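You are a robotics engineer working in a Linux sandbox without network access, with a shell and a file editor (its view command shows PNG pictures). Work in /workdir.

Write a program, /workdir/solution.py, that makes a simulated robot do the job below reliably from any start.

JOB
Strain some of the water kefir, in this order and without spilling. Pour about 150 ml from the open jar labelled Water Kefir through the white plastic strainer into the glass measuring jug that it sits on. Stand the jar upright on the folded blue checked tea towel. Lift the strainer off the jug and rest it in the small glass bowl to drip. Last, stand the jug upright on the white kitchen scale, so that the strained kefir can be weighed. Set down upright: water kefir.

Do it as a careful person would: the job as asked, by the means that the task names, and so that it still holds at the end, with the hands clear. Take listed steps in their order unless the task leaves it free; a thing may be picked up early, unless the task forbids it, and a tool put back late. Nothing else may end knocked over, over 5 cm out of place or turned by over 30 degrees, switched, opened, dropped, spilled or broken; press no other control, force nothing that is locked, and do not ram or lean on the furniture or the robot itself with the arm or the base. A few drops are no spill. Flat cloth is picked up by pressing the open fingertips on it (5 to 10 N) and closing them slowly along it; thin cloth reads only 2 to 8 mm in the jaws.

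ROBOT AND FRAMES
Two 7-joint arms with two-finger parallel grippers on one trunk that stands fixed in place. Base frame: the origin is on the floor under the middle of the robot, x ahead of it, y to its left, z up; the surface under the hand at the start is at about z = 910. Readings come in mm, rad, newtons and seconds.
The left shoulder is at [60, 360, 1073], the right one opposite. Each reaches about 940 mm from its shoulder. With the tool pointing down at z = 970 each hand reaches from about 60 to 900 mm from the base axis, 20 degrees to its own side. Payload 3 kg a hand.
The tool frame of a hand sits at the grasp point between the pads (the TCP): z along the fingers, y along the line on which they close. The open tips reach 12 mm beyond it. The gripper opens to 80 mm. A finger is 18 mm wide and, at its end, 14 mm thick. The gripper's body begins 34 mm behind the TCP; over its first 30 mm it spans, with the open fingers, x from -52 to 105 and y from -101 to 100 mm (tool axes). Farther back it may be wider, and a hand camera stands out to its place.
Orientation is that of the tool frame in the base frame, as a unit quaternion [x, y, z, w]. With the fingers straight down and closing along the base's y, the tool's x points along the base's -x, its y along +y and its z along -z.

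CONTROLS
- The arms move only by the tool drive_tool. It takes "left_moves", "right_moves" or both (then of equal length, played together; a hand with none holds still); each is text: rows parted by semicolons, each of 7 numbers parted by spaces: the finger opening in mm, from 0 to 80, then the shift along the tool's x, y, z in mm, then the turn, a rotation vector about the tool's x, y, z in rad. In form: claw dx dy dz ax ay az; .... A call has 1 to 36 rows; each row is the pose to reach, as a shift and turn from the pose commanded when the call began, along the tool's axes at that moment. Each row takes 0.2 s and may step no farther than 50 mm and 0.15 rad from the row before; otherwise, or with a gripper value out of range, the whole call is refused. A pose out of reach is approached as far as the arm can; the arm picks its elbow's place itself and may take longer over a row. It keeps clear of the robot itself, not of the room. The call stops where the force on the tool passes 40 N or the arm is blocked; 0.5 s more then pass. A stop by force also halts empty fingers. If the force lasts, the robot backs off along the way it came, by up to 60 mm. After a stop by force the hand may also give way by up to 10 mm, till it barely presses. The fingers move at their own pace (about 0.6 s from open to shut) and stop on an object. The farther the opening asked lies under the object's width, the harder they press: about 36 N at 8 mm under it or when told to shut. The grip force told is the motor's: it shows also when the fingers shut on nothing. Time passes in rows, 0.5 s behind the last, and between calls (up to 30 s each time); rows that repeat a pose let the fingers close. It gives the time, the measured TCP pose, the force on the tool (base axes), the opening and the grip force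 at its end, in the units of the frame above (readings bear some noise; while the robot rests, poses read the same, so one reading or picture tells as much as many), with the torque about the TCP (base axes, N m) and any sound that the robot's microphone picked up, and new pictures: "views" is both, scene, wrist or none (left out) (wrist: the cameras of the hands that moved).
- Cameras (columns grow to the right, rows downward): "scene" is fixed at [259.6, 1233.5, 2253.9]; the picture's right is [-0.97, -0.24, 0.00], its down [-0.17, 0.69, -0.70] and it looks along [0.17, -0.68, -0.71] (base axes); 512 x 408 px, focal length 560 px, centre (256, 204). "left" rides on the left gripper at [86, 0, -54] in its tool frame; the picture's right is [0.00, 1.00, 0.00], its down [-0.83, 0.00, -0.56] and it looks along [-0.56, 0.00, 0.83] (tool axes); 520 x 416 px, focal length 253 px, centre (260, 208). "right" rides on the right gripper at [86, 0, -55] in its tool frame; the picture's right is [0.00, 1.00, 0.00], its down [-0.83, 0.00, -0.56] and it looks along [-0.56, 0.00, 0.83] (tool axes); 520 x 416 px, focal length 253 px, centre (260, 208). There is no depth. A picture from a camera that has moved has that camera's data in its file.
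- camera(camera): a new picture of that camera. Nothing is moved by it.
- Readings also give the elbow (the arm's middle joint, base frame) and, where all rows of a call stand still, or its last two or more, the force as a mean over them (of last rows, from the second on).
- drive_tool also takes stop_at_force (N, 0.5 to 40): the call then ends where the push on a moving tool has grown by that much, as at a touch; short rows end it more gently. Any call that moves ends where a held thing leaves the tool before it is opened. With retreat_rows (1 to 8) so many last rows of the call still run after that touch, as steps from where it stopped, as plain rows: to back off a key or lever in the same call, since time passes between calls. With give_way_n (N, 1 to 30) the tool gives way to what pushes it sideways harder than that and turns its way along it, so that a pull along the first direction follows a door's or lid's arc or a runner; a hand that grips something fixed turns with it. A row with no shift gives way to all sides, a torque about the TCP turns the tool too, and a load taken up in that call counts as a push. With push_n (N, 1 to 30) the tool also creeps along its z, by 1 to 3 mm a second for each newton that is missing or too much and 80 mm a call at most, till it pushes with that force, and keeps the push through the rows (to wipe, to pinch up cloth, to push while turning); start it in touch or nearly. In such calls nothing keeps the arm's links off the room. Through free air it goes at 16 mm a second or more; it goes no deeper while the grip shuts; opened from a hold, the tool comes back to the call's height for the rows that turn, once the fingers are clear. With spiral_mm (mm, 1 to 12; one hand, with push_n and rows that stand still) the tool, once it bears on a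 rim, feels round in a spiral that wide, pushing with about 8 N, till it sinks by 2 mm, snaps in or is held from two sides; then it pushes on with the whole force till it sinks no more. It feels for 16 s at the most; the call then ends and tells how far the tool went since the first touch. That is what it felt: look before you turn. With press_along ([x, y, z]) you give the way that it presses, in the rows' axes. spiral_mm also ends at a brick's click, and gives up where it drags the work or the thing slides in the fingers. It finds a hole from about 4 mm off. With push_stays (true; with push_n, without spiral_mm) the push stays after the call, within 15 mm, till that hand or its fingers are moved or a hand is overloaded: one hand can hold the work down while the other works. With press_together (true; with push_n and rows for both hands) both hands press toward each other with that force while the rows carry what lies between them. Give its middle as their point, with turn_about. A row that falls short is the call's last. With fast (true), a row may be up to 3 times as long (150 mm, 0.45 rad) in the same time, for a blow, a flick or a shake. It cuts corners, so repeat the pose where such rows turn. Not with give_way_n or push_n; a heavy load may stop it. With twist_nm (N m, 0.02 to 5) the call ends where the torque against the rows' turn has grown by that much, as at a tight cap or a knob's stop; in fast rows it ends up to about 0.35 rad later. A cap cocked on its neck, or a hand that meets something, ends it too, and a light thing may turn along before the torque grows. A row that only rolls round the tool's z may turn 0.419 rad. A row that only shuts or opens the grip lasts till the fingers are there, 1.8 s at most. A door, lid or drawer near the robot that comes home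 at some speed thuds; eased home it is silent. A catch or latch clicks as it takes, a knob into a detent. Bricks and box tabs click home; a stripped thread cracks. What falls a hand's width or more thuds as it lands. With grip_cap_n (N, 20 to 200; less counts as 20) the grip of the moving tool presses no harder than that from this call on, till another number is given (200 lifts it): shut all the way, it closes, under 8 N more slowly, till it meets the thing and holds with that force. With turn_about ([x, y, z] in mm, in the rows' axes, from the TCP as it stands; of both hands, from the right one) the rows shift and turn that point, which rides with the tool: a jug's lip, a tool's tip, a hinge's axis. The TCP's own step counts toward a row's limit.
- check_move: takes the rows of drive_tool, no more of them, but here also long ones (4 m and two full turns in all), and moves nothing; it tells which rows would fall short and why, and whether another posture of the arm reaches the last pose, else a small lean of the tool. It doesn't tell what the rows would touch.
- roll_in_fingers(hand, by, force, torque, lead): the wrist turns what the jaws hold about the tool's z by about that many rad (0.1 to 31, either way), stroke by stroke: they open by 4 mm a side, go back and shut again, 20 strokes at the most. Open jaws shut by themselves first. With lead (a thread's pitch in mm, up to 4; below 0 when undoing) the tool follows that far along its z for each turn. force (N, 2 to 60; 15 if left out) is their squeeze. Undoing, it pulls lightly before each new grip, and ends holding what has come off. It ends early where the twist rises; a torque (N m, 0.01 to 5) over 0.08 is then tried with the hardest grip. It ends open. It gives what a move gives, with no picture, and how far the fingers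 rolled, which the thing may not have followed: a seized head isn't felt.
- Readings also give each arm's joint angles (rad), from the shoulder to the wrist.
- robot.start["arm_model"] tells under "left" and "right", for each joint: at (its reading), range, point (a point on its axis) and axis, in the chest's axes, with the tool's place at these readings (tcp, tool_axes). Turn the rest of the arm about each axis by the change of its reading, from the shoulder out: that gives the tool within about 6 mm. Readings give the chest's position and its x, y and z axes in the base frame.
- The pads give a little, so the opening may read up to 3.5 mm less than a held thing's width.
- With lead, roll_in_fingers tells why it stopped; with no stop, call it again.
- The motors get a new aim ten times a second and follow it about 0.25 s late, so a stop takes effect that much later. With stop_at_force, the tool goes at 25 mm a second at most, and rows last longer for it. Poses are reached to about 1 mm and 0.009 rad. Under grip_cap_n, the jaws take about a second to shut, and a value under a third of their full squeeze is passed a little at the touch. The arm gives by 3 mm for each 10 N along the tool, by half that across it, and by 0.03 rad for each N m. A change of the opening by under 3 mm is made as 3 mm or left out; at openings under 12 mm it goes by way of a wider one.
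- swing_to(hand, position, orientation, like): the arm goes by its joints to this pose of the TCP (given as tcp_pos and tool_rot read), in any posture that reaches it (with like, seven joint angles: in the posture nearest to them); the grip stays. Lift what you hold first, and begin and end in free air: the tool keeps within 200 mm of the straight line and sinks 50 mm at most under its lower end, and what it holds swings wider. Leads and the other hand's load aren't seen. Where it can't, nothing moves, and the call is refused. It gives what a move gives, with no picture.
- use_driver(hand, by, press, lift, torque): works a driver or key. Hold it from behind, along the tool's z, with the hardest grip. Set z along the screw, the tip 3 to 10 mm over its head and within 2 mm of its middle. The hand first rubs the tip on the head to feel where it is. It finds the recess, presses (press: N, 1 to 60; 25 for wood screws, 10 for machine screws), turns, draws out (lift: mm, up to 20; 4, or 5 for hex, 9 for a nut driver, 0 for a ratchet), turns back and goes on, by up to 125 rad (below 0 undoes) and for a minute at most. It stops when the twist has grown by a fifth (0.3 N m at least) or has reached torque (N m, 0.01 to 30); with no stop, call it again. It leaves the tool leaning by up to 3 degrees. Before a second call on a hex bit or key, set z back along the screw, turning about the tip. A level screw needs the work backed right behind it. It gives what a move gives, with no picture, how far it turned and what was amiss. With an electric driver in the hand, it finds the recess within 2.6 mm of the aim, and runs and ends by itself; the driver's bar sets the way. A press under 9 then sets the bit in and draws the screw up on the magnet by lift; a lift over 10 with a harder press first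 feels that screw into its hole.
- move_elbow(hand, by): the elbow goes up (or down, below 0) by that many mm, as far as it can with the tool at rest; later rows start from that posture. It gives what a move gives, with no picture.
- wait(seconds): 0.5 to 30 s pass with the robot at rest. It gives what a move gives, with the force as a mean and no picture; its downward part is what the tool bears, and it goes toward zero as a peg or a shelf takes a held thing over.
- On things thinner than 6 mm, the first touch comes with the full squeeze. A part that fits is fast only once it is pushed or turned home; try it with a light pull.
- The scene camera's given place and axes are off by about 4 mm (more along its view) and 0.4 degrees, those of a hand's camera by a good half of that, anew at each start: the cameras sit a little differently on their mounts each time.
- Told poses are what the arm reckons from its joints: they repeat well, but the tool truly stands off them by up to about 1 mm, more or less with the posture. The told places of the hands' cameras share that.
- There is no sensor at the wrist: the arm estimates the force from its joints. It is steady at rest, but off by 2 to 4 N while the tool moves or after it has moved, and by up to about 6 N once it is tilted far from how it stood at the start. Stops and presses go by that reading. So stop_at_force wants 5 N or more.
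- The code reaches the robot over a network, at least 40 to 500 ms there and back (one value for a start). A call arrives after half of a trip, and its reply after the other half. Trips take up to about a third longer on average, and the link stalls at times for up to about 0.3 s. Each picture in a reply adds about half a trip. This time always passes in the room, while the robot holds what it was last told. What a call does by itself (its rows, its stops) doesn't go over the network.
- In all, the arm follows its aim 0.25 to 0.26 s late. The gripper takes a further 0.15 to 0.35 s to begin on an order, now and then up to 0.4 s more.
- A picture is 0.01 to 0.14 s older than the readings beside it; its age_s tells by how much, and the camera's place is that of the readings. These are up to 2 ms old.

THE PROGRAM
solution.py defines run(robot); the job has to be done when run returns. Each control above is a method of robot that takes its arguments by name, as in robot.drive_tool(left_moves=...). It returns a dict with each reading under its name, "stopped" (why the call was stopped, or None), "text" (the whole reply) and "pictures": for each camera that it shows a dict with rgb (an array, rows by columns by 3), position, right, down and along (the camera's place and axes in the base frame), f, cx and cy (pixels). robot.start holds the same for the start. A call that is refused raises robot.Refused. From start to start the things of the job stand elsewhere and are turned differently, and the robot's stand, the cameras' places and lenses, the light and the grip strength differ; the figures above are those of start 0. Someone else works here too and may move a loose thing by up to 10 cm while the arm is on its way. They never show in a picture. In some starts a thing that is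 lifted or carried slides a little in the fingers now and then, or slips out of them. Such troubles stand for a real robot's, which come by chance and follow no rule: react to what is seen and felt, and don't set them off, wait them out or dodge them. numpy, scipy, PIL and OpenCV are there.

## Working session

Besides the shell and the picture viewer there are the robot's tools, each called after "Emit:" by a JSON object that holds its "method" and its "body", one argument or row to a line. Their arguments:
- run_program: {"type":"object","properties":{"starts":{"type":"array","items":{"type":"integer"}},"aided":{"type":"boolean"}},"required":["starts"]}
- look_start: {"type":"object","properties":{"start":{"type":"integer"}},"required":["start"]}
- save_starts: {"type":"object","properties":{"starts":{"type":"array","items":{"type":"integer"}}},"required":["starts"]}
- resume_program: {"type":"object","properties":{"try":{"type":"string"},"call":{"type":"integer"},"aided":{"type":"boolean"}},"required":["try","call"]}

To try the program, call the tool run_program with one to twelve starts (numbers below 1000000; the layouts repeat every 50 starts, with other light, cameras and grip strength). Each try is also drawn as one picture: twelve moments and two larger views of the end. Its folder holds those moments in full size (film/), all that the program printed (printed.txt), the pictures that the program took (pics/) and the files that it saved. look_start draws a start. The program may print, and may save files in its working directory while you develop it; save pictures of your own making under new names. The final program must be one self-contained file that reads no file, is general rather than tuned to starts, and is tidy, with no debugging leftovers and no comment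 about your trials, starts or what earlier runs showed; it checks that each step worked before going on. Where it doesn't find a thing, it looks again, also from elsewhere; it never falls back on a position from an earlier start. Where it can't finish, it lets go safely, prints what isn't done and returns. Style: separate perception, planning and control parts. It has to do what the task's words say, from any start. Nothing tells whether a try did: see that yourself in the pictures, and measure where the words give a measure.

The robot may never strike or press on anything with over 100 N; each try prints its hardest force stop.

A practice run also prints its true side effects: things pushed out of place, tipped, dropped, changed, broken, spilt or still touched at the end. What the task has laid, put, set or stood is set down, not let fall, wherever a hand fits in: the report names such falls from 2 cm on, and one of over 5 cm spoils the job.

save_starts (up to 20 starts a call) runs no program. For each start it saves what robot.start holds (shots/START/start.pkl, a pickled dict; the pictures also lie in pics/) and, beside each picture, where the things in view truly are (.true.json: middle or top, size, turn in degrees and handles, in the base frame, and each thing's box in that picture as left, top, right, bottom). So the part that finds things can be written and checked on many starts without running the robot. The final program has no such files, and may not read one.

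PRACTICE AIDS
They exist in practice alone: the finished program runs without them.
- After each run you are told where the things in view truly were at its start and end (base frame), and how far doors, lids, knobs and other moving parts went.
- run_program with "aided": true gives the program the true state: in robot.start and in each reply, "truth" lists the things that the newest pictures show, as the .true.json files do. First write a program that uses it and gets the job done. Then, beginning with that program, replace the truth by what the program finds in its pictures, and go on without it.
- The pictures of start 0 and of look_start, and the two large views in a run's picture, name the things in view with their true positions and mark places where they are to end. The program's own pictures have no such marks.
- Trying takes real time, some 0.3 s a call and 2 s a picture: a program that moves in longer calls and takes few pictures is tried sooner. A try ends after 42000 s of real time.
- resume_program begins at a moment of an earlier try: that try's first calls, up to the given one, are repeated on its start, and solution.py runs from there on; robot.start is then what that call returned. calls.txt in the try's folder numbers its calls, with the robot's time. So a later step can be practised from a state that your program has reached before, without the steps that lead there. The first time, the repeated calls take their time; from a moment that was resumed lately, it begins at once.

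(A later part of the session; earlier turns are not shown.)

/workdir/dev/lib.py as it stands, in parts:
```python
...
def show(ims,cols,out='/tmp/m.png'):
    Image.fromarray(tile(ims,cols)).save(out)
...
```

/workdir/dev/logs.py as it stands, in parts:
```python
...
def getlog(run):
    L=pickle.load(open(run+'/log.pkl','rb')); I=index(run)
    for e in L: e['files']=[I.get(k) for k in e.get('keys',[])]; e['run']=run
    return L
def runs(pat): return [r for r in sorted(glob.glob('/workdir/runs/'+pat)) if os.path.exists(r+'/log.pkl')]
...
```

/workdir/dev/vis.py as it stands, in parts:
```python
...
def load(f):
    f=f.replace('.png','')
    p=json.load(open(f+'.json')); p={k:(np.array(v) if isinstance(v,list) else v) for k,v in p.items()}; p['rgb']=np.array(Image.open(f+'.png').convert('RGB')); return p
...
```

```bash
cd /workdir/dev; cat src/c_planning.py
```

```text
# ======================================================================================
# Planning: each planner lists ways to do a move, the best first
# ======================================================================================

CAMERA_IN_TOOL = np.array([86.0, 0.0, -54.5])
SHOULDERS = {"left": np.array([60.0, 360.0, 1073.0]), "right": np.array([60.0, -360.0, 1073.0])}

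FREE_HEIGHT = 1200.0                               # from here on, a hand passes over everything

NECK_GRIP_LEAN, NECK_GRIP_DEPTH = 45.0, 4.5        # the TCP lies this far under the jar's rim
HANDLE_GRIP_RADIUS, HANDLE_GRIP_DEPTH = 80.0, 4.0
RIM_GRIP_RADIUS, RIM_GRIP_DEPTH, JUG_FLARE = 54.0, 24.0, 6.0


def side_of(hand):
    return 1.0 if hand == "left" else -1.0


def outwards(hand, point):
    return azimuth_of(point - SHOULDERS[hand])


def around(azimuth, most, step=15.0):
    """Azimuths in the order of their distance from this one."""
    offsets = np.arange(-most, most + step / 2, step)
    return [azimuth + offset for offset in sorted(offsets, key=abs)]


def park_pose(hand):
    return Pose(np.array([340.0, 520.0 * side_of(hand), 1300.0]), FINGERS_DOWN)


def ways_up(hand, pose):
    """Paths from low down to the free height, the farther drawn in the less the arm has to stretch."""
    inwards = -heading(outwards(hand, pose.pos))
    for length in (0.0, 50.0, 100.0, 160.0):
        above = shifted(pose, min(60.0, FREE_HEIGHT - pose.pos[2]) * UP + 0.2 * length * inwards)
        yield [above, Pose(at_height(pose.pos + length * inwards, FREE_HEIGHT), pose.rot)]


def approach(grip):
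    """The way to a grip, along the fingers: where it is looked at, where the hand slows, and the grip."""
    return [backed_off(grip, 140.0), backed_off(grip, 42.0), grip]


def view_pose(target, azimuth, back, height):
    """The camera `back` from the target and `height` over it, the target well clear of the fingers."""
    rot = leaned(azimuth, np.degrees(np.arctan2(back, height)) - 20.0)
    return Pose(target - back * heading(azimuth) + height * UP - rot @ CAMERA_IN_TOOL, rot)


def survey_poses(hand, shift):
    stations = ((370.0, 120.0), (630.0, 120.0), (600.0, 340.0))
    return [view_pose(np.array([x + shift, (y + shift) * side_of(hand), COUNTER]), 0.0, 130.0, 450.0)
            for x, y in stations]


def close_views(hand, target, height):
    """Pairs of poses that look down on the target from either side."""
    for back in (20.0, 60.0, 110.0, 170.0):
        for azimuth in around(outwards(hand, target), 30.0, 30.0):
            aside = 35.0 * heading(azimuth + 90)
            pose = view_pose(target, azimuth, back, height)
            yield [shifted(pose, aside), shifted(pose, -aside)]


def hand_spine(pose):
    """Points along the hand, from the fingers to the wrist, and its camera."""
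    return np.array([pose.pos - k * pose.rot[:, 2] for k in (0.0, 70.0, 140.0, 210.0)]
                    + [pose.pos + pose.rot @ CAMERA_IN_TOOL])


def watch_poses(hand, target, back, height, busy):
    """Poses that look at the target from the hand's own side, away from the poses of the other hand."""
    taken = np.vstack([hand_spine(pose) for pose in busy])
    for farther in (0.0, 70.0, 140.0, 210.0):
        for azimuth in around(-90.0 * side_of(hand), 45.0):
            pose = view_pose(target, azimuth, back + farther, height)
            if np.linalg.norm(hand_spine(pose)[:, None] - taken, axis=2).min() > 190.0:
                yield [pose]


def clearance(points, obstacles):
    """The least gap, seen from above, between points and obstacles."""
    return min((distance(point, centre) - radius for point in points for centre, radius, _ in obstacles),
               default=np.inf)


def footprint(name, thing):
    """Obstacles (centre, radius, top) that cover a thing."""
    circles = {"jar": [(0, 0, JAR_RADIUS)],
               "bowl": [(0, 0, BOWL_RADIUS)],
               "jug": [(0, 0, JUG_RADIUS), (JUG_HANDLE_REACH - 20, 0, 22), (-55, 0, 18)],
               "strainer": [(0, 0, STRAINER_TAB_REACH)] + [(along, 0, 16) for along in (80, 105, 130, 155)],
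               "scale": [(along, across, 66) for along in (-55, 0, 55) for across in (-30, 30)],
               "towel": [(0, 0, 100)]}[name]
    return [(thing.pos + along * heading(thing.yaw) + across * heading(thing.yaw + 90), radius, thing.pos[2])
            for along, across, radius in circles]


def carry_path(start, end, hang, radius, obstacles):
    """Carry a glass whose foot is `hang` under the TCP: low where the way is free, else over it all."""
    line = np.linspace(start.pos, end.pos, 30)
    under = [top for centre, size, top in obstacles if clearance(line, [(centre, size, top)]) < radius + 15.0]
    z = max([COUNTER + SCALE_HEIGHT, *under]) + hang + 26.0
    return [Pose(at_height(start.pos, z), start.rot), Pose(at_height(end.pos, z), end.rot), end]


# ---- The jar ----------------------------------------------------------------------------

def neck_grip(rim, azimuth):
    return Pose(rim - NECK_GRIP_DEPTH * UP - heading(azimuth), leaned(azimuth, NECK_GRIP_LEAN))


def rim_in_grip(pose):
    return pose.pos + NECK_GRIP_DEPTH * UP + heading(azimuth_of(pose.rot[:, 2]))


def neck_approach(rim, azimuth):
    """Above the jar, level with its neck but short of it, and round the neck."""
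    grip = neck_grip(rim, azimuth)
    short = shifted(grip, -38.0 * heading(azimuth))
    return [shifted(short, 100.0 * UP - 20.0 * heading(azimuth)), short, grip]


class Pour:
    """The jar tips towards `azimuth`, about the point where it lies on the other hand's fingertips.

    The fingers hold the neck slantwise, which keeps them out of the stream. They then can't stop
    the jar from swinging between them, so the prop meets its side square to that swing.
    """

    def __init__(self, strainer, azimuth):
        self.strainer = strainer
        self.axis = heading(azimuth + 90)
        self.grip_azimuth = azimuth + 45
        rim_from_pivot = 138.0 * UP - JAR_RADIUS * heading(azimuth + 48)
        lip_from_pivot = rim_from_pivot + 38.0 * heading(azimuth)
        lip = strainer + 22.0 * heading(azimuth) + 50.0 * UP     # the stream falls back from the lip
        self.pivot = lip - turn(self.axis, 72.0) @ lip_from_pivot
        self.rim = self.pivot + rim_from_pivot
        rot = leaned(azimuth - 62, 70.0)
        prop = Pose(self.pivot - rot @ np.array([-9.0, -13.0, 12.0]), rot)
        self.prop_approach = [shifted(backed_off(prop, 50.0), 150.0 * UP), backed_off(prop, 30.0), prop]

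    def holder(self, tilt):
        upright, tip = neck_grip(self.rim, self.grip_azimuth), turn(self.axis, tilt)
        return Pose(self.pivot + tip @ (upright.pos - self.pivot), tip @ upright.rot)

    def tilt_of(self, pose):
        return np.degrees(Rotation.from_matrix(pose.rot @ self.holder(0.0).rot.T).magnitude())

    def tipping(self, start, end, step):
        return [self.holder(tilt) for tilt in np.linspace(start, end, int(abs(end - start) / step) + 2)[1:]]

    def gap(self, obstacles):
        """The room for the prop's camera, which hangs low, and for standing the jar down here."""
        cameras = [pose.pos + pose.rot @ CAMERA_IN_TOOL for pose in self.prop_approach]
        return min(clearance(cameras, obstacles) - 22.0, clearance([self.rim], obstacles) - JAR_RADIUS)


def pours(strainer, obstacles):
    ways = [Pour(strainer, azimuth) for azimuth in around(-36.0, 60.0, 4.0)]
    return [way for way in ways if way.gap(obstacles) > 8.0]


# A trickle clings to the glass and splashes, so the jar is either pouring briskly or not at all.
FIRST_TILT, LAST_TILT, TILT_STEP, TILT_BACK = 56.0, 86.0, 2.2, 8.0
ML_PER_DEGREE, BRISK_ML_PER_SECOND, CLOSE_ENOUGH_ML = 21.0, 25.0, 9.0
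WEIR = 0.0055                                      # the flow, over the square of what stands above the lip
ROW_SECONDS = 0.2


def outflow(tilts, brim):
    """The millilitres that these tilts, one a row, pour from a jar that runs over at the tilt `brim`."""
    poured = 0.0
    for tilt in tilts:
        excess = max(ML_PER_DEGREE * (tilt - brim) - poured, 0.0)
        poured += excess - excess / (1.0 + WEIR * excess * ROW_SECONDS)
    return poured


def brim_after(tilts, poured):
    """The tilt at which the jar runs over now that these tilts have poured so much."""
    return min(np.arange(FIRST_TILT - 20.0, LAST_TILT, 0.05),
               key=lambda brim: abs(outflow(tilts, brim) - poured)) + poured / ML_PER_DEGREE


def dip(start, brim, amount):
    """The tilts, one a row, of a brisk dip of the jar that pours this amount."""
    rows = max(2, int(amount / BRISK_ML_PER_SECOND / ROW_SECONDS))

    def tilts(over):
        first, last = np.minimum(brim + over + np.array([0.0, 0.8 * amount / ML_PER_DEGREE]), LAST_TILT)
        return np.concatenate([np.linspace(start, first, 4)[1:-1], np.linspace(first, last, rows),
                               np.linspace(last, last - TILT_BACK, 4)[1:]])

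    return min(map(tilts, np.arange(0.0, 6.0, 0.05)), key=lambda way: abs(outflow(way, brim) - amount))


# ---- The strainer -----------------------------------------------------------------------

# How the fingers stand on the handle: towards its end (0) or towards the cup (180), how far they
# lean that way, and how far sideways.
Hold = namedtuple("Hold", "towards lean roll")
CARRYING_HOLDS = [Hold(0, 18, 0), Hold(0, 24, 0), Hold(0, 30, 0), Hold(180, 20, 0), Hold(180, 35, 0)]
SWINGING_HOLDS = [Hold(0, lean, roll) for roll in (0, 15, -15) for lean in (18, 5)] + CARRYING_HOLDS[1:]


def handle_grip(top, yaw, hold):
    return Pose(top + HANDLE_GRIP_RADIUS * heading(yaw) - HANDLE_GRIP_DEPTH * UP,
                turn(heading(yaw), hold.roll) @ leaned(yaw + hold.towards, hold.lean))


def handle_swings(strainer, towards):
    """(hold, angle) by which to swing the handle round to an azimuth, or else part of the way."""
    sweep = (towards - strainer.yaw + 180.0) % 360.0 - 180.0
    angles = [sweep + slack for slack in around(0.0, 40.0, 20.0)] + [sweep / 2, sweep / 4]
    return [(hold, angle) for angle in angles for hold in SWINGING_HOLDS]


def swing_path(strainer, hold, angle):
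    return [handle_grip(strainer.pos, strainer.yaw + part, hold)
            for part in np.linspace(0.0, angle, int(abs(angle) / 8.0) + 2)]


def handle_yaws_in_bowl(bowl, obstacles):
    """Directions for the handle, on the robot's side of the bowl, by the room they leave the hand."""
    def room(yaw):
        hand = [bowl + 70.0 * heading(yaw) + s * heading(yaw + 90) for s in (-90.0, 0.0, 90.0)]
        return min(clearance([*hand, bowl + 120.0 * heading(yaw), bowl + 160.0 * heading(yaw)], obstacles), 70.0)
    return sorted(around(-130.0, 60.0, 10.0), key=room, reverse=True)


# ---- The jug ----------------------------------------------------------------------------

def rim_grip(rim, azimuth, sense):
    """A pinch on the jug's wall at this azimuth, the camera on one side of it or the other."""
    return Pose(rim + RIM_GRIP_RADIUS * heading(azimuth) - RIM_GRIP_DEPTH * UP,
                turn(heading(azimuth + 90), JUG_FLARE) @ leaned(azimuth + 90.0 * sense, 0.0))


def rim_grips(hand, jug):
    """(azimuth, sense) of pinches that keep off the handle and the spout, the nearest first."""
    ways = [(jug.yaw + side * offset, sense)
            for side in (1, -1) for offset in (90.0, 105.0, 75.0, 120.0) for sense in (1, -1)]
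    ahead = outwards(hand, jug.pos)
    return sorted(ways, key=lambda way: (angle_between(way[0], ahead + 180) > 90,
                                         angle_between(way[0] + 90.0 * way[1], ahead) > 90))


def jug_spins(rim, yaw, obstacles):
    """Angles by which to turn the jug on its way, first those that leave its handle room."""
    return sorted(around(0.0, 105.0),
                  key=lambda spin: clearance([rim + JUG_HANDLE_REACH * heading(yaw + spin)], obstacles) < 40.0)


def pan_of(scale):
    return scale.pos + PAN_OFFSET * heading(scale.yaw)
```

```bash
cd /workdir/dev; cat src/d_control.py
```

```text
# ======================================================================================
# Control
# ======================================================================================

class Setback(Exception):
    """A step didn't work out; it may be tried again."""


# The opening with which a thing is approached, and the widths between which it reads in the jaws.
Jaws = namedtuple("Jaws", "opening least most")
JAWS = {"jar": Jaws(80.0, 72.0, 79.6), "strainer": Jaws(48.0, 14.0, 28.0), "jug": Jaws(40.0, 2.0, 10.0)}


class Hand:
    """One arm with its gripper and camera."""

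    def __init__(self, robot, side):
        self.robot, self.side = robot, side
        self.natural_posture = [float(angle) for angle in robot.start[side + "_joint angles"]]
        self.opening = 80.0
        self.load = None                           # the name of the thing in the jaws
        self.haven = None                          # a pose at which that thing can be set down safely
        self.engaged = False                       # the fingers may be round something
        self._read(robot.start)
        self.pose = self.measured

    def _read(self, reply):
        self.time = reply["t"]
        self.width = reply[self.side + "_width"]
        self.measured = Pose(np.array(reply[self.side + "_tcp_pos"], float),
                             Rotation.from_quat(reply[self.side + "_tool_rot"]).as_matrix())

    def _rows(self, poses):
        rows = [[self.opening, *(self.pose.rot.T @ (pose.pos - self.pose.pos)),
                 *Rotation.from_matrix(self.pose.rot.T @ pose.rot).as_rotvec()] for pose in poses]
        return {self.side + "_moves": "; ".join(" ".join(f"{v:.4f}" for v in row) for row in rows)}

    def can_reach(self, poses):
        return "fall short" not in self.robot.check_move(**self._rows(poses))["text"]

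    def first_reachable(self, ways, purpose, poses=lambda way: way):
        for way in ways:
            if self.can_reach(poses(way)):
                return way
        raise Setback(f"the {self.side} hand finds no way to {purpose}")

    def follow(self, poses, **options):
        """Go through these poses, one a row. True if stop_at_force ended the move."""
        for first in range(0, len(poses), 36):
            part = poses[first:first + 36]
            reply = self.robot.drive_tool(**self._rows(part), **options)
            self._read(reply)
            stopped = reply["stopped"]
            short = np.linalg.norm(self.measured.pos - part[-1].pos) > 12.0
            self.pose = self.measured if stopped or short else part[-1]
            if self.load and ("left the tool" in (stopped or "") or self.width < JAWS[self.load].least):
                lost, self.load = self.load, None
                self.opening = JAWS[lost].opening
                raise Setback(f"the {lost} slipped out of the fingers")
            if stopped and "stop_at_force" in options:
                return True
            if stopped or short:
                raise Setback(f"the {self.side} hand was held up: {stopped or 'out of reach'}")
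        return False

    def move(self, *goals, speed=220.0, rest=0):
        """Go through the goals in straight lines, easing in and out; speed is the top one in mm/s."""
        poses, start = [], self.pose
        for goal in goals:
            spin = Rotation.from_matrix(start.rot.T @ goal.rot).as_rotvec()
            length = max(np.linalg.norm(goal.pos - start.pos), 320.0 * np.linalg.norm(spin))
            count = max(1, int(np.ceil(length * np.pi / 2 / (0.2 * speed))))
            for part in (1 - np.cos(np.pi * np.arange(1, count + 1) / count)) / 2:
                poses.append(Pose(start.pos + part * (goal.pos - start.pos),
                                  start.rot @ Rotation.from_rotvec(part * spin).as_matrix()))
            start = goal
        self.follow(poses + [start] * rest)

    def feel_towards(self, goal, step, force):
        """Go straight to the goal in rows of `step` mm; True if a touch ended that."""
        count = max(1, int(np.ceil(np.linalg.norm(goal.pos - self.pose.pos) / step)))
        line = np.linspace(self.pose.pos, goal.pos, count + 1)[1:]
        return self.follow([Pose(pos, goal.rot) for pos in line], stop_at_force=force)

    def reach_in(self, goal):
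        self.engaged = True
        if self.feel_towards(goal, 5.0, 12.0):
            raise Setback(f"the {self.side} hand met something on its way")

    def grasp(self, name):
        self.opening = 0.0
        self.follow([self.pose] * 5)
        if not JAWS[name].least <= self.width <= JAWS[name].most:
            self.opening = JAWS[name].opening
            raise Setback(f"the jaws read {self.width:.0f} mm, which isn't the {name}")
        self.load, self.haven = name, self.pose

    def set_down(self, place):
        """Lower the load until it stands, which is at about this pose, and let go of it."""
        light = self.load == "strainer"            # too light to be felt as it comes to rest
        if not self.feel_towards(shifted(place, (0.0 if light else -10.0) * UP), 1.5, 6.0) and not light:
            raise Setback(f"nothing bears the {self.load} where it should stand")
        self.opening, self.load = JAWS[self.load].opening, None
        self.follow([self.pose] * 5)

    def withdraw(self):
        """Open, slide the fingers off whatever is between them and rise into free air."""
        if self.engaged:
            self.engaged = False
            self.follow([self.pose] * 4)
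            self.move(backed_off(self.pose, 45.0), speed=50.0)
        if self.pose.pos[2] < FREE_HEIGHT - 10.0:
            ways = list(ways_up(self.side, self.pose))
            self.move(*next((way for way in ways if self.can_reach(way)), ways[-1]))

    def park(self):
        """Go aside, in the arm's natural posture."""
        self.withdraw()
        goal = park_pose(self.side)
        if np.linalg.norm(goal.pos - self.pose.pos) > 5.0:
            self._read(self.robot.swing_to(hand=self.side, position=goal.pos.tolist(), like=self.natural_posture,
                                           orientation=Rotation.from_matrix(goal.rot).as_quat().tolist()))
            self.pose = self.measured

    def look(self):
        return View(self.robot.camera(camera=self.side)["pictures"][self.side])

    def look_from(self, poses):
        views = []
        for pose in poses:
            self.move(pose, rest=1)
            views.append(self.look())
        return views


class Job:
    """The steps. Each looks for its things anew, so that it can be begun again after a setback."""

    def __init__(self, robot):
        self.robot = robot
        self.left, self.right = Hand(robot, "left"), Hand(robot, "right")
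        self.things = {}
        self.first_sag = None                      # of the jar's rim, when the fingers had just shut
        self.empty_jug = None                      # a side view from before the pour
        self.poured = 0.0
        self.brim = None                           # the tilt at which the jar runs over

    def other(self, hand):
        return self.left if hand is self.right else self.right

    def obstacles(self, *names):
        return [circle for name in names for circle in footprint(name, self.things[name])]

    def note(self, *a):
        pass

    # ---- Looking ------------------------------------------------------------------------

    def survey(self, names=("jar", "strainer", "bowl", "towel", "scale")):
        """Look over the whole counter, again from other places while something is missing."""
        for shift in (0.0, 60.0, -50.0):
            views = []
            for hand in (self.left, self.right):
                self.other(hand).park()
                hand.withdraw()
                views += hand.look_from(pose for pose in survey_poses(hand.side, shift) if hand.can_reach([pose]))
            found = {name: find(name, views, WORK_AREA) for name in names}
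            self.things.update({name: thing for name, thing in found.items() if thing})
            names = [name for name in names if not found[name]]
            if not names:
                return
        raise Setback("can't find the " + ", the ".join(names))

    def close_look(self, name, hand):
        """Two views down on where a thing was last seen, by this hand or else by the other."""
        for looker in (hand, self.other(hand)):
            self.other(looker).park()
            looker.withdraw()
            for poses in close_views(looker.side, self.things[name].pos, SEARCHES[name].range):
                if looker.can_reach(poses):
                    views = looker.look_from(poses)
                    self.other(hand).park()
                    return views
        raise Setback(f"neither hand can get a close look at the {name}")

    def locate(self, name, hand):
        """Find a thing from close by, wherever it is by now, and return it with those views."""
        for _ in range(4):
            expected = self.things[name].pos
            views = self.close_look(name, hand)
            found = find(name, views, area_around(expected, 120.0))
            if not found:
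                self.survey([name])
                continue
            self.things[name] = found
            if distance(found.pos, expected) < 25.0:
                return found, views
        raise Setback(f"can't make out the {name}")

    def confirm(self, name, view):
        """The thing as this last view shows it, if it is still about where it was."""
        known = self.things[name]
        found = find(name, [view], area_around(known.pos, 30.0), [known.pos[2]])
        if not found or distance(found.pos, known.pos) > 14.0:
            raise Setback(f"the {name} isn't where it was")
        return found

    def watch(self, name, carrier, back, height):
        """Let the free hand see where the place for a carried thing is by now."""
        watcher, known = self.other(carrier), self.things[name]
        tried = 0
        for poses in watch_poses(watcher.side, known.pos, back, height, [carrier.pose, backed_off(carrier.pose, 80.0)]):
            if tried < 3 and watcher.can_reach(poses):
                tried += 1
                found = find(name, watcher.look_from(poses), area_around(known.pos, 120.0))
                if found:
                    self.things[name] = found
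                    return found
        raise Setback(f"can't see the {name}")

    # ---- The jar ------------------------------------------------------------------------

    def pick_jar(self, azimuth, onward=()):
        hand = self.right
        rim = self.locate("jar", hand)[0].pos
        azimuth = hand.first_reachable(around(azimuth, 120.0), "take the jar",
                                       lambda way: [*neck_approach(rim, way), *onward])
        hover, short, grip = neck_approach(rim, azimuth)
        hand.opening = JAWS["jar"].opening
        hand.move(hover, rest=1)
        self.note('hover', hand)
        hand.reach_in(short)
        view = hand.look()
        neck = find_neck(view, rim)
        if neck.score < LEAST_NECK_SCORE or distance(neck.pos, rim) > 10.0:
            raise Setback("the jar isn't where it was")
        lag = hand.pose.pos - hand.measured.pos
        across = short.rot[:, 1]
        correction = lag + (neck_off_centre(view, neck.pos, hand.measured) - lag @ across) * across
        short, grip = shifted(short, correction), shifted(grip, correction)
        hand.move(short, grip, speed=30.0)
        hand.grasp("jar")
        self.note('closed', hand)
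        self.first_sag = rim_sag(hand.look(), rim_in_grip(hand.measured))
        hand.move(shifted(grip, 28.0 * UP), speed=35.0)
        self.note('lifted', hand)
        self.check_jar_grip()

    def check_jar_grip(self):
        """The neck is short, so a jar that has slid is to be set down and taken anew."""
        sag = rim_sag(self.right.look(), rim_in_grip(self.right.measured))
        if sag is not None and sag - (self.first_sag or 0.0) > 4.5:
            raise Setback("the jar has slid in the fingers")

    def carry_jar(self, goal):
        hand = self.right
        return carry_path(hand.pose, goal, JAR_HEIGHT - NECK_GRIP_DEPTH, JAR_RADIUS,
                          self.obstacles("jug", "strainer", "bowl"))

    def plan_pour(self):
        strainer, views = self.locate("strainer", self.right)
        rim = strainer.pos - STRAINER_ABOVE_RIM * UP
        self.things["jug"] = Found(rim, find_jug_handle(views, rim), strainer.score)
        for plan in pours(strainer.pos, self.obstacles("jug", "strainer", "bowl", "scale")):
            if self.right.can_reach(plan.tipping(0.0, LAST_TILT, 20.0)) and self.left.can_reach(plan.prop_approach):
                return plan
        raise Setback("there is no way to pour that both hands reach")

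    def level(self, plan):
        return read_level(self.left.look(), self.empty_jug, plan.strainer)

    def calm_level(self, plan):
        readings = []
        for seconds in (1.5, 0.5, 0.5):
            self.robot.wait(seconds=seconds)
            readings.append(self.level(plan))
        return float(np.median(readings))

    def tip_until_seen(self, plan, tilt):
        """Tip the jar on from this tilt until kefir shows in the jug, then back. Returns the tilts, one a row."""
        holder = self.right
        times, tilts = [holder.time], [tilt]
        while True:
            enough = self.level(plan) > 0.0 or tilts[-1] >= LAST_TILT
            goal = tilts[-1] - TILT_BACK if enough else min(tilts[-1] + TILT_STEP, LAST_TILT)
            holder.follow([plan.holder((tilts[-1] + goal) / 2), plan.holder(goal)])
            times += [holder.time - 2 * ROW_SECONDS, holder.time]
            tilts += [tilts[-1], goal]
            if enough:
                return list(np.interp(np.arange(times[0], times[-1] + ROW_SECONDS, ROW_SECONDS), times, tilts))

    def dose(self, plan):
        """Pour a first part, learn from it at which tilt the jar runs over, and dip it for the rest."""
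        holder, tilts = self.right, [FIRST_TILT]
        try:
            holder.follow(plan.tipping(0.0, FIRST_TILT, 3.0))
            for _ in range(6):
                if self.brim is None:
                    tilts += self.tip_until_seen(plan, tilts[-1])
                else:
                    tilts = dip(tilts[-1], self.brim, TARGET_ML - self.poured)
                    holder.follow([plan.holder(tilt) for tilt in tilts])
                gained = max(self.calm_level(plan) - self.poured, 0.0)
                self.poured += gained
                print("calm %.0f peak %.1f" % (self.poured, max(tilts)))
                if self.poured > 0.0:
                    self.brim = brim_after(tilts, max(gained, 2.0))
                if self.poured > TARGET_ML - CLOSE_ENOUGH_ML or max(tilts) >= LAST_TILT:
                    break
        finally:
            holder.follow(plan.tipping(plan.tilt_of(holder.pose), 0.0, 3.0))

    def pour(self):
        holder, prop = self.right, self.left
        plan = self.plan_pour()
        self.pick_jar(plan.grip_azimuth, plan.tipping(0.0, LAST_TILT, 20.0))
        holder.move(*self.carry_jar(plan.holder(0.0)), speed=140.0)
        holder.haven = neck_grip(at_height(plan.rim, COUNTER + JAR_HEIGHT), plan.grip_azimuth)
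        self.note('stand', holder)
        prop.opening = 0.0
        prop.move(plan.prop_approach[0], rest=1)
        self.note('prophover', prop)
        prop.move(plan.prop_approach[1], rest=1)
        self.note('propnear', prop)
        self.check_jar_grip()
        prop.engaged = True
        prop.move(plan.prop_approach[2], speed=30.0, rest=1)
        self.note('propped', holder)
        self.empty_jug = self.empty_jug or prop.look()
        self.dose(plan)
        self.note('back', holder)
        prop.withdraw()

    def stand_jar(self):
        hand = self.right
        if hand.load:
            self.check_jar_grip()
        else:
            self.pick_jar(0.0)
        towel = self.things["towel"]
        for _ in range(3):
            rim = towel.pos + JAR_HEIGHT * UP
            azimuth = hand.first_reachable(
                around(azimuth_of(hand.pose.rot[:, 2]), 165.0), "stand the jar on the towel",
                lambda way: self.carry_jar(neck_grip(rim - 10.0 * UP, way)) + [backed_off(neck_grip(rim, way), 130.0)])
            place = neck_grip(rim, azimuth)
            hand.move(*self.carry_jar(place)[:2], speed=140.0)
            self.note('over towel', hand)
            towel = self.watch("towel", hand, 600.0, 450.0)
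            if distance(towel.pos, rim) < 20.0:
                break
        else:
            raise Setback("the towel keeps moving")
        hand.set_down(place)
        self.things["jar"] = Found(rim, 0.0, 1.0)
        jar, _ = self.locate("jar", hand)
        if distance(jar.pos, towel.pos) > 40.0:
            raise Setback("the jar doesn't stand on the towel")

    # ---- The strainer -------------------------------------------------------------------

    def pick_strainer(self, hand, hold):
        known = self.things["strainer"]
        hand.opening = JAWS["strainer"].opening
        hand.move(approach(handle_grip(known.pos, known.yaw, hold))[0], rest=1)
        strainer = self.confirm("strainer", hand.look())
        _, near, grip = approach(handle_grip(known.pos, known.yaw, hold))
        hand.move(near, speed=120.0)
        hand.reach_in(grip)
        hand.grasp("strainer")
        self.note('closed', hand)

    def strainer_hold(self, hand):
        """The first way in which this hand reaches the strainer's handle, or None."""
        strainer, _ = self.locate("strainer", hand)
        for hold in CARRYING_HOLDS:
            grip = handle_grip(strainer.pos, strainer.yaw, hold)
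            if hand.can_reach([*approach(grip), shifted(grip, 42.0 * UP)]):
                return hold
        return None

    def swing_handle(self, hand, towards):
        """Turn the strainer in the jug, so that the other hand reaches its handle."""
        strainer, _ = self.locate("strainer", hand)
        hold, angle = hand.first_reachable(
            handle_swings(strainer, towards), "turn the strainer",
            lambda way: approach(swing_path(strainer, *way)[0]) + swing_path(strainer, *way)
            + approach(swing_path(strainer, *way)[-1])[::-1])
        self.pick_strainer(hand, hold)
        path = swing_path(strainer, hold, angle)
        hand.move(shifted(path[0], 5.0 * UP), speed=30.0)
        hand.follow([shifted(pose, 5.0 * UP) for pose in path])
        self.note('swung', hand)
        hand.set_down(path[-1])
        self.things["strainer"] = strainer._replace(yaw=strainer.yaw + angle)

    def rest_strainer(self):
        hand = self.left
        bowl, _ = self.locate("bowl", hand)
        for _ in range(4):
            hold = self.strainer_hold(hand)
            if hold:
                break
            self.swing_handle(self.right, outwards(hand.side, self.things["strainer"].pos) + 180.0)
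        else:
            raise Setback("the strainer's handle is out of reach")
        self.pick_strainer(hand, hold)
        hand.move(shifted(hand.pose, 42.0 * UP), speed=40.0)
        hand.move(backed_off(hand.pose, 25.0), speed=80.0)
        self.note('lifted', hand)
        for _ in range(3):
            top = bowl.pos + STRAINER_ABOVE_RIM * UP
            yaw = hand.first_reachable(
                handle_yaws_in_bowl(bowl.pos, self.obstacles("jug", "scale", "jar")), "rest the strainer in the bowl",
                lambda way: [handle_grip(top + 100.0 * UP, way, hold), *approach(handle_grip(top, way, hold))[::-1]])
            place = handle_grip(top, yaw, hold)
            hand.move(shifted(place, 100.0 * UP), speed=180.0)
            seen = self.watch("bowl", hand, 290.0, 280.0)
            if distance(seen.pos, bowl.pos) < 10.0:
                break
            bowl = seen
        else:
            raise Setback("the bowl keeps moving")
        self.note('over bowl', hand)
        hand.move(shifted(place, 25.0 * UP), speed=80.0)
        hand.set_down(place)
        self.things["strainer"] = Found(top, yaw, 1.0)
        strainer, _ = self.locate("strainer", hand)
        if distance(strainer.pos, bowl.pos) > 15.0:
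            raise Setback("the strainer doesn't rest in the bowl")

    # ---- The jug ------------------------------------------------------------------------

    def weigh_jug(self):
        hand = self.right
        scale = self.things["scale"]
        jug, _ = self.locate("jug", hand)
        azimuth, sense = hand.first_reachable(rim_grips(hand.side, jug), "take the jug",
                                              lambda way: approach(rim_grip(jug.pos, *way)))
        hand.opening = JAWS["jug"].opening
        hand.move(approach(rim_grip(jug.pos, azimuth, sense))[0], rest=1)
        _, near, grip = approach(rim_grip(self.confirm("jug", hand.look()).pos, azimuth, sense))
        hand.move(near, speed=120.0)
        hand.reach_in(grip)
        hand.grasp("jug")
        self.note('closed', hand)
        hand.move(shifted(grip, 28.0 * UP), speed=35.0)
        self.note('lifted', hand)
        obstacles = self.obstacles("strainer", "jar")
        for _ in range(3):
            rim = pan_of(scale) + JUG_HEIGHT * UP

            def path(spin):
                return carry_path(hand.pose, rim_grip(rim, azimuth + spin, sense), JUG_HEIGHT - RIM_GRIP_DEPTH,
                                  JUG_HANDLE_REACH, obstacles)
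            spin = hand.first_reachable(jug_spins(rim, jug.yaw, obstacles), "stand the jug on the scale",
                                        lambda way: path(way) + [backed_off(path(way)[-1], 140.0)])
            *transit, place = path(spin)
            hand.move(*transit, shifted(place, 26.0 * UP), speed=140.0)
            self.note('over scale', hand)
            scale = self.watch("scale", hand, 330.0, 400.0)
            if distance(pan_of(scale), rim) < 15.0:
                break
        else:
            raise Setback("the scale keeps moving")
        hand.set_down(place)
        self.things["jug"] = Found(rim, jug.yaw + spin, 1.0)
        jug, _ = self.locate("jug", hand)
        if distance(jug.pos, pan_of(scale)) > 30.0:
            raise Setback("the jug doesn't stand on the scale's pan")

    # ---- Setbacks -----------------------------------------------------------------------

    def clear_hands(self):
        """Set down whatever is held, at the last place known to be safe, and park both hands."""
        for hand in sorted((self.left, self.right), key=lambda hand: hand.load is not None):
            if hand.load:
                name, haven = hand.load, hand.haven
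                z = max(hand.pose.pos[2], haven.pos[2] + 20.0)
                hand.move(Pose(at_height(hand.pose.pos, z), hand.pose.rot), Pose(at_height(haven.pos, z), haven.rot),
                          shifted(haven, 20.0 * UP), speed=120.0)
                hand.set_down(haven)
            hand.park()

    def attempt(self, step):
        for _ in range(4):
            try:
                step()
                return True
            except (Setback, self.robot.Refused) as why:
                print("Setback:", why)
                self.clear_hands()
        return False


def run(robot):
    job = Job(robot)
    steps = [("find the things", job.survey),
             ("pour the kefir through the strainer", job.pour),
             ("stand the jar on the towel", job.stand_jar),
             ("rest the strainer in the bowl", job.rest_strainer),
             ("stand the jug on the scale", job.weigh_jug)]
    for index, (_, step) in enumerate(steps):
        if not job.attempt(step):
            print("Not done:", "; ".join(name for name, _ in steps[index:]))
            return
    job.clear_hands()
    print("Done.")
```

```bash
cd /workdir/dev; cat src/z_harness.py; for f in logs.py ev.py lib.py mont.py disp.py mock_stubs.py; do echo "### $f"; cat $f; done; ls /workdir; ls /workdir/runs 2>/dev/null | head -80; nproc; free -g
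```

```text
# ---------------------------------------------------------------- practice harness
import pickle, traceback
USE_TRUTH = True
LOG=[]; KNOWN={}; FRESH={}
NAMES={'jar':'water kefir jar','bowl':'small glass bowl','jug':'glass measuring jug','strainer':'white plastic strainer','towel':'folded tea towel','scale':'kitchen scale'}
class Spy:
    def __init__(s,r): s.r=r; s.start=r.start; s.Refused=r.Refused; s.upd(r.start); s.t=0
    def upd(s,rep):
        for t in rep.get('truth') or []: KNOWN[t['name']]=t
        s.t=rep.get('t',getattr(s,'t',0))
        if rep.get('stopped'): LOG.append(dict(call='stop',t=s.t,text=rep['stopped']))
        return rep
    def __getattr__(s,n):
        f=getattr(s.r,n)
        return lambda **k: s.upd(f(**k))
_vi=View.__init__
def _init(self,p):
    _vi(self,p); self.key=int(np.asarray(p['rgb'],np.int64).sum())
View.__init__=_init
def true_of(name):
    t=KNOWN.get(NAMES[name])
    if not t: return None
    c=np.array(t['centre'],float); y=t.get('yaw',0)
    if name=='strainer': c-=50*heading(y)
    if name=='jug': c-=17*heading(y)
    if name=='scale': y+=90
    return c,y
_find=find
def find(name,views,area,heights=None):
    r=_find(name,views,area,heights); tr=true_of(name)
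    LOG.append(dict(call=name,keys=[v.key for v in views],area=area,heights=heights,res=r and tuple(r),truth=tr,t=SPY.t,by=traceback.extract_stack()[-2].name,raw=KNOWN.get(NAMES[name])))
    if USE_TRUTH and tr:
        z=tr[0][2]+{'jar':84,'bowl':30,'jug':48,'strainer':17,'towel':9,'scale':9}[name]
        return Found(at_height(tr[0],min(SEARCHES[name].heights,key=lambda h:abs(h-z))),tr[1],1.0)
    return r
_rl=read_level
def read_level(v,e,c):
    r=_rl(v,e,c); LOG.append(dict(call='level',keys=[v.key,e.key],centre=c,res=r,t=SPY.t,jar=KNOWN.get(NAMES['jar']),hand=tuple(JOB.right.pose))); return r
_fn=find_neck
def find_neck(v,e,*a,**k):
    r=_fn(v,e,*a,**k); LOG.append(dict(call='neck',keys=[v.key],expected=e,res=tuple(r),truth=true_of('jar'),t=SPY.t,hand=tuple(JOB.right.measured),cmd=tuple(JOB.right.pose),by=traceback.extract_stack()[-2].name)); return r
def note(self,what,hand):
    v=hand.look(); w=hand.width; name='jar' if w>60 else 'strainer' if 12<w<30 else 'jug'
    if what.startswith('prop') and hand.side=='left': name='strainer'
    t=KNOWN.get(NAMES[name]); rel=t and np.round(hand.measured.rot.T@(np.array(t['centre'])-hand.measured.pos),1)
    LOG.append(dict(call='note',what=what,name=name,keys=[v.key],rel=rel,truth=t,w=w,hand=tuple(hand.measured),cmd=tuple(hand.pose),t=SPY.t))
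Job.note=note
_ji=Job.__init__
def _jinit(self,r):
    global JOB
    _ji(self,r); JOB=self
Job.__init__=_jinit
_run=run
def run(robot):
    global SPY
    SPY=Spy(robot)
    try: _run(SPY)
    except Exception as e: print('EXC',SPY.t,repr(e),[f.name for f in traceback.extract_tb(e.__traceback__)][2:])
    finally: pickle.dump(LOG,open('log.pkl','wb'))
### logs.py
import pickle,glob,os,sys,numpy as np
from vis import load
_idx={}
def index(run):
    if run not in _idx:
        f=run+'/idx.pkl'
        if not os.path.exists(f):
            d={}
            for p in sorted(glob.glob(run+'/pics/*.png')): d[int(load(p)['rgb'].astype(np.int64).sum())]=p
            pickle.dump(d,open(f,'wb'))
        _idx[run]=pickle.load(open(f,'rb'))
    return _idx[run]
def getlog(run):
    L=pickle.load(open(run+'/log.pkl','rb')); I=index(run)
    for e in L: e['files']=[I.get(k) for k in e.get('keys',[])]; e['run']=run
    return L
def runs(pat): return [r for r in sorted(glob.glob('/workdir/runs/'+pat)) if os.path.exists(r+'/log.pkl')]
def G():
    g={}; exec(compile(open('/workdir/dev/final.py').read(),'final.py','exec'),g); return g
if __name__=='__main__':
    for r in runs(sys.argv[1]):
        print(r[14:])
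        for e in getlog(r):
            c=e['call']; fs=[os.path.basename(f)[:-4] if f else None for f in e['files']]
            if c=='stop': print(' stop %.0f'%e['t'],e['text'][:80])
            elif c=='note': print(' note %.0f'%e['t'],e['what'],e['name'],e['rel'],e['w'],e['truth'] and e['truth'].get('tilt'),fs[0])
            elif c=='level': print(' L%.0f/%s'%(e['res'],e['jar'] and e['jar']['tilt']),end='')
            elif c=='neck': pass
            else:
                tr=e['truth']; r_=e['res']
                print(' %s %.0f %s'%(c,e['t'],e['by']),'none' if not r_ else (np.round(r_[0][:2]-tr[0][:2],1),int(r_[0][2]),int(r_[1]-tr[1]) if c in('strainer','scale') else '',round(r_[2],2)) if tr else 'notruth',fs[0])
### ev.py
from logs import *
from lib import *
from multiprocessing import Pool
from collections import defaultdict
g=G(); V=lambda f:g['View'](load(f))
HALF={'jar':84,'bowl':30,'jug':48,'strainer':17,'towel':9,'scale':9}
def one(e):
    S=g['SEARCHES'][e['call']]; g['SEARCHES'][e['call']]=S._replace(least=-9)
    r=g['find'](e['call'],[V(f) for f in e['files']],e['area'],e['heights']); g['SEARCHES'][e['call']]=S
    tr=e['truth']; d=r.pos-tr[0]-[0,0,HALF[e['call']]]; per={'towel':90,'jar':1e-3,'bowl':1e-3}.get(e['call'],360)
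    return e,d,(r.yaw-tr[1]+per/2)%per-per/2,r.score
if __name__=='__main__':
    names=sys.argv[1].split(','); E=[e for p in sys.argv[2:] for r in runs(p) for e in getlog(r) if e['call'] in HALF and (e['call'] in names or names==['all']) and e['truth'] and all(e['files']) and e['files']]
    R=defaultdict(list)
    with Pool(2) as P:
        for e,d,y,sc in P.imap(one,E): R[e['call'],e['by']].append((np.hypot(*d[:2]),d,y,sc,e))
    for k in sorted(R):
        a=R[k]; D=np.array([x[1] for x in a]); n=np.array([x[0] for x in a]); sc=np.array([x[3] for x in a]); y=np.array([x[2] for x in a])
        print(*k,len(a),'bias',np.round(np.median(D,0)[:2],1),'err %.1f/%.1f'%(np.median(n),n.max()),'yaw %.0f..%.0f'%(y.min(),y.max()),'score %.2f/%.2f'%(sc.min(),np.median(sc)),'badz',int((np.abs(D[:,2])>8).sum()),[(x[4]['run'][14:].replace('start',''),int(x[4]['t']),int(x[0])) for x in a if x[0]>(9 if k[1]!='survey' else 15)][:6])
### lib.py
import json,pickle,glob,os,numpy as np,cv2
from vis import *
def truth_shot(s):
    th={}
    for c in ['scene','left','right']:
        for t in json.load(open(f'/workdir/shots/{s}/pics/000_{c}.true.json'))['things']: th.setdefault(t['name'],t)
    return th
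def shot(s):
    return pickle.load(open(f'/workdir/shots/{s}/start.pkl','rb'))
def tile(ims,cols):
    h=max(i.shape[0] for i in ims);w=max(i.shape[1] for i in ims)
    M=np.zeros((h*((len(ims)+cols-1)//cols),w*cols,3),np.uint8)
    for k,i in enumerate(ims):
        if i.ndim==2: i=np.dstack([i]*3)
        M[h*(k//cols):h*(k//cols)+i.shape[0],w*(k%cols):w*(k%cols)+i.shape[1]]=i
    return M
def show(ims,cols,out='/tmp/m.png'):
    Image.fromarray(tile(ims,cols)).save(out)
def hz(d): return np.array([np.cos(np.radians(d)),np.sin(np.radians(d)),0])
def spic(st,h): return {k:(np.array(v) if isinstance(v,list) else v) for k,v in st['pictures'][h].items()}
### mont.py
import sys
from PIL import Image, ImageDraw
def mont(files,out,cols=3,scale=1.0):
    ims=[Image.open(f).convert('RGB') for f in files]
    w=int(max(i.width for i in ims)*scale);h=int(max(i.height for i in ims)*scale)
    M=Image.new('RGB',(w*cols,h*((len(ims)+cols-1)//cols)))
    for k,(i,f) in enumerate(zip(ims,files)):
        i=i.resize((int(i.width*scale),int(i.height*scale)),Image.LANCZOS); ImageDraw.Draw(i).text((3,3),f.split('/')[-1],fill=(255,0,255)); M.paste(i,(w*(k%cols),h*(k//cols)))
    M.save(out)
if __name__=='__main__':
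    mont(sys.argv[4:],sys.argv[1],int(sys.argv[2]),float(sys.argv[3]))
### disp.py
import sys
from logs import *
from lib import *
ims=[]
for r in [x for p in sys.argv[1:] for x in runs(p)]:
    L=getlog(r); sc=[e for e in L if e['call']=='scale' and (e['truth'] or e['res'])]
    last=[e for e in L if e['call'] in('display',)] or [e for e in L if e['call']=='jug']
    if not sc or not last: continue
    s=sc[-1]['truth'] or sc[-1]['res']; c=np.r_[s[0][:2],928]; y=s[1]
    row=[ortho(load(f),c-85*hz(y),hz(y-90),hz(y),(-45,45),(-22,22),0.6) for f in last[-1]['files'][:2]]
    im=np.vstack(row+row)[:2*row[0].shape[0]].copy(); cv2.putText(im,r[14:].replace('start',''),(2,10),0,.4,(255,0,255)); ims.append(im)
show(ims,min(6,len(ims)))
### mock_stubs.py
F=G['Found']
class V:
    def __init__(s,p): s.position=p[0]+p[1]@[86,0,-54]
G['View']=V
def mk(n):
    def f(views,area,z):
        p,y=m.T[n]; inside=area[0]<p[0]<area[1] and area[2]<p[1]<area[3]
        return F(p.copy(),y,1.0-abs(z-p[2])/100 if inside else 0.)
    return f
for n in list(G['SEARCHES']): G['SEARCHES'][n]=G['SEARCHES'][n]._replace(finder=mk(n))
G['find_jug_handle']=lambda *a,**k:m.T['jug'][1]
G['read_level']=lambda *a,**k:m.ml
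_sp=G['Job'].pick_strainer
def sp(self,hand,hold):
    G['print']('pick',hand.side,tuple(hold),round(self.things['strainer'].yaw)) if hand.side=='right' or hold.towards else None; return _sp(self,hand,hold)
G['Job'].pick_strainer=sp
G['find_neck']=lambda v,e:F(e,0,1.)
G['rim_sag']=lambda v,e:0.
G['neck_off_centre']=lambda *a:0.
__pycache__
dev
pics
runs
shots
solution.py
start0
003_start0
004_start0
005_start0
006_start0
007_start15
008_start15
009_start16
009_start4
009_start5
009_start6
009_start8
009_start9
010_start0
011_start0
011_start100
011_start150
011_start50
012_start16
013_start0
013_start100
013_start200
013_start50
014_start0
014_start1
014_start28
015_start0
015_start1
015_start12
016_start10
016_start11
016_start17
016_start2
016_start24
016_start3
016_start5
016_start7
017_start0
017_start24
017_start3
017_start7
2
               total        used        free      shared  buff/cache   available
Mem:               3           0           3           0           0           3
Swap:              0           0           0
```

```bash
cd /workdir/dev; export OMP_NUM_THREADS=1; cat vis.py; python3 logs.py '016_start10' | cut -c1-220; ls /workdir/runs/016_start10/pics | head -100 | tr '\n' ' '; ls /workdir/shots | tr '\n' ' '
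```

```text
import numpy as np, json, cv2
from PIL import Image
def load(f):
    f=f.replace('.png','')
    p=json.load(open(f+'.json')); p={k:(np.array(v) if isinstance(v,list) else v) for k,v in p.items()}; p['rgb']=np.array(Image.open(f+'.png').convert('RGB')); return p
def proj(p,X):
    d=np.asarray(X,float)-p['position']; z=d@p['along']
    return np.stack([p['cx']+p['f']*(d@p['right'])/z,p['cy']+p['f']*(d@p['down'])/z],-1)
def ortho(p,o,u,v,ur,vr,res):
    U,V=np.meshgrid(np.arange(*ur,res),np.arange(vr[1],vr[0],-res))
    X=np.array(o,float)+U[...,None]*np.array(u,float)+V[...,None]*np.array(v,float)
    q=(proj(p,X)-0.5).astype(np.float32)
    return cv2.remap(p['rgb'],q[...,0],q[...,1],cv2.INTER_CUBIC)
def grid(im,ur,vr,res,st=10):
    im=im.copy(); ov=im.copy()
    for u in range(int(np.ceil(ur[0]/st)*st),int(ur[1]),st):
        x=int((u-ur[0])/res); cv2.line(ov,(x,0),(x,im.shape[0]),(0,255,255),1)
        if u%(2*st)==0: cv2.putText(im,str(u),(x-8,10),0,.35,(255,0,255)); cv2.putText(ov,str(u),(x-8,10),0,.35,(255,0,255))
    for v in range(int(np.ceil(vr[0]/st)*st),int(vr[1]),st):
        y=int((vr[1]-v)/res); cv2.line(ov,(0,y),(im.shape[1],y),(0,255,255),1)
        cv2.putText(im,str(v),(0,y),0,.35,(255,0,255)); cv2.putText(ov,str(v),(0,y),0,.35,(255,0,255))
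    return cv2.addWeighted(im,.8,ov,.2,0)
def side(p,c,ur,vr,res):
    d=np.array([c[0],c[1],0])-p['position']*[1,1,0]; d/=np.linalg.norm(d); u=np.cross(d,[0,0,1])
    return grid(ortho(p,[c[0],c[1],910],u,[0,0,1],ur,vr,res),ur,vr,res)
016_start10
 jar 26 survey (array([-0.3,  0.1]), 1078, '', 0.37) 005_left
 strainer 26 survey (array([-4. , -0.7]), 1013, 359, np.float64(0.54)) 005_left
 bowl 26 survey (array([-3.1, -2.3]), 969, '', 0.28) 005_left
 towel 26 survey (array([-2.9, -0.9]), 927, '', np.float64(0.9)) 005_left
 scale 26 survey (array([-1.9, -1.4]), 928, 0, np.float64(0.79)) 005_left
 strainer 39 locate (array([-4.9, -0.3]), 1013, 359, np.float64(0.78)) 038_right
 jar 56 locate (array([-1.4, -0.5]), 1078, '', 0.55) 063_left
 note 63 hover jar [ 86.1   1.2 167.2] 79.9 0 071_right
 note 74 closed jar [56.8  0.  56.6] 78.5 0 078_right
 note 77 lifted jar [57.9 -0.2 57.8] 77.9 0 081_right
 note 81 stand jar [57.6 -0.8 58.8] 77.5 0 085_right
 note 86 prophover strainer [126.8 108.4 229.9] 0.0 0 088_left
 note 89 propnear strainer [-14.4 108.7 158.6] 0.0 0 090_left
 note 92 propped jar [58.1  0.3 58.2] 77.5 0 094_right
 L0/56 L0/56 L0/59 L0/59 L0/61 L0/61 L0/63 L0/63 L0/66 L0/66 L0/68 L0/68 L0/71 L0/71 L0/73 L68/73 L78/73 L88/73 L92/73 L107/75 L127/75 L136/75 L139/75 L146/76 L153/76 L151/56 note 148 back jar [56.9  0.1 59.8] 77.5 1 157
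 note 160 over towel jar [56.6  0.3 59.2] 77.5 0 166_right
 towel 165 watch (array([-3.5, 12.1]), 927, '', np.float64(0.65)) 169_left
 stop 170 stopped in row 20 (right hand): the force on the tool changed by as much as was 
 jar 186 locate (array([-1.7, -2.8]), 1095, '', 0.88) 181_right
 bowl 196 locate (array([-1.3, -0.9]), 969, '', 0.61) 194_left
 strainer 204 locate (array([-3.9,  1.6]), 1013, 359, np.float64(0.75)) 211_left
 strainer 207 confirm (array([-4.5,  2.7]), 1013, 359, np.float64(0.57)) 216_left
 note 214 closed strainer [33.8 -0.5  4.6] 19.4 0 221_left
 note 219 lifted strainer [30.6 -0.2  8.8] 19.0 3 224_left
 bowl 232 watch none 234_right
 note 232 over bowl strainer [30.2 -0.1  8.6] 19.0 4 235_left
 stop 239 stopped in row 15 (left hand): the force on the tool changed by as much as was a
 strainer 260 locate (array([0.8, 1.4]), 976, 360, np.float64(0.68)) 254_left
 jug 275 locate (array([-1.2, -2.2]), 1006, '', 0.2) 272_right
 jug 278 confirm none 277_right
 note 285 closed jug [-16.2 -49.4  27. ] 6.1 0 281_right
 note 288 lifted jug [-16.2 -48.8  28.2] 5.4 3 284_right
 note 295 over scale jug [-16.2 -48.9  28. ] 5.4 3 291_right
 scale 300 watch none 294_left
 stop 305 stopped in row 18 (right hand): the force on the tool changed by as much as was 
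 jug 323 locate (array([2.7, 3.1]), 1006, '', 0.23) 315_right
000_left.json 000_left.png 000_right.json 000_right.png 000_scene.json 000_scene.png 005_left.json 005_left.png 008_left.json 008_left.png 012_left.json 012_left.png 017_right.json 017_right.png 020_right.json 020_right.png 024_right.json 024_right.png 038_right.json 038_right.png 040_right.json 040_right.png 063_left.json 063_left.png 065_left.json 065_left.png 071_right.json 071_right.png 074_right.json 074_right.png 078_right.json 078_right.png 079_right.json 079_right.png 081_right.json 081_right.png 082_right.json 082_right.png 085_right.json 085_right.png 088_left.json 088_left.png 090_left.json 090_left.png 091_right.json 091_right.png 094_right.json 094_right.png 095_left.json 095_left.png 098_left.json 098_left.png 100_left.json 100_left.png 102_left.json 102_left.png 104_left.json 104_left.png 107_left.json 107_left.png 109_left.json 109_left.png 111_left.json 111_left.png 114_left.json 114_left.png 116_left.json 116_left.png 118_left.json 118_left.png 120_left.json 120_left.png 123_left.json 123_left.png 125_left.json 125_left.png 127_left.json 127_left.png 129_left.json 129_left.png 132_left.json 132_left.png 134_left.json 134_left.png 136_left.json 136_left.png 138_left.json 138_left.png 141_left.json 141_left.png 143_left.json 143_left.png 145_left.json 145_left.png 147_left.json 147_left.png 150_left.json 150_left.png 152_left.json 152_left.png 0 1 10 11 12 13 14 15 16 17 18 19 2 20 21 22 23 24 25 26 27 28 29 3 4 5 6 7 8 9 
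```

```bash
cd /workdir/dev; export OMP_NUM_THREADS=1; python3 - <<'E'
from logs import *
from lib import *
for r in runs('01[56]*'):
    L=getlog(r); e=[e for e in L if e['call']=='jar' and e['by']=='survey'][0]
    print(r[14:],e['res'] and (np.round(e['res'][0]),round(e['res'][2],2)),e['truth'][0],len(e['files']))
r=runs('016_start10')[0]
e=[e for e in getlog(r) if e['call']=='jar' and e['by']=='survey'][0]
show([load(f)['rgb'] for f in e['files']],3)
E
```

```text
015_start0 (array([ 655.,  345., 1078.]), 0.2) [536.  91. 994.] 6
015_start1 (array([ 527., -175., 1078.]), 0.31) [ 523. -176.  994.] 6
015_start12 (array([ 570., -124., 1078.]), 0.6) [ 571. -125.  994.] 6
016_start10 (array([ 663.,  240., 1078.]), 0.37) [663. 240. 994.] 6
016_start11 (array([ 396., -162., 1078.]), 0.46) [ 397. -164.  994.] 6
016_start17 (array([ 532.,  -93., 1078.]), 0.35) [529. -93. 994.] 6
016_start2 None [ 637. -128.  994.] 6
016_start24 (array([ 599.,  366., 1078.]), 0.51) [420.  64. 994.] 6
016_start3 (array([ 548.,  388., 1078.]), 0.65) [563. 189. 994.] 6
016_start5 (array([ 608.,  376., 1078.]), 0.41) [328. -34. 994.] 6
016_start7 (array([ 588.,  208., 1078.]), 0.5) [584. 209. 994.] 6
```

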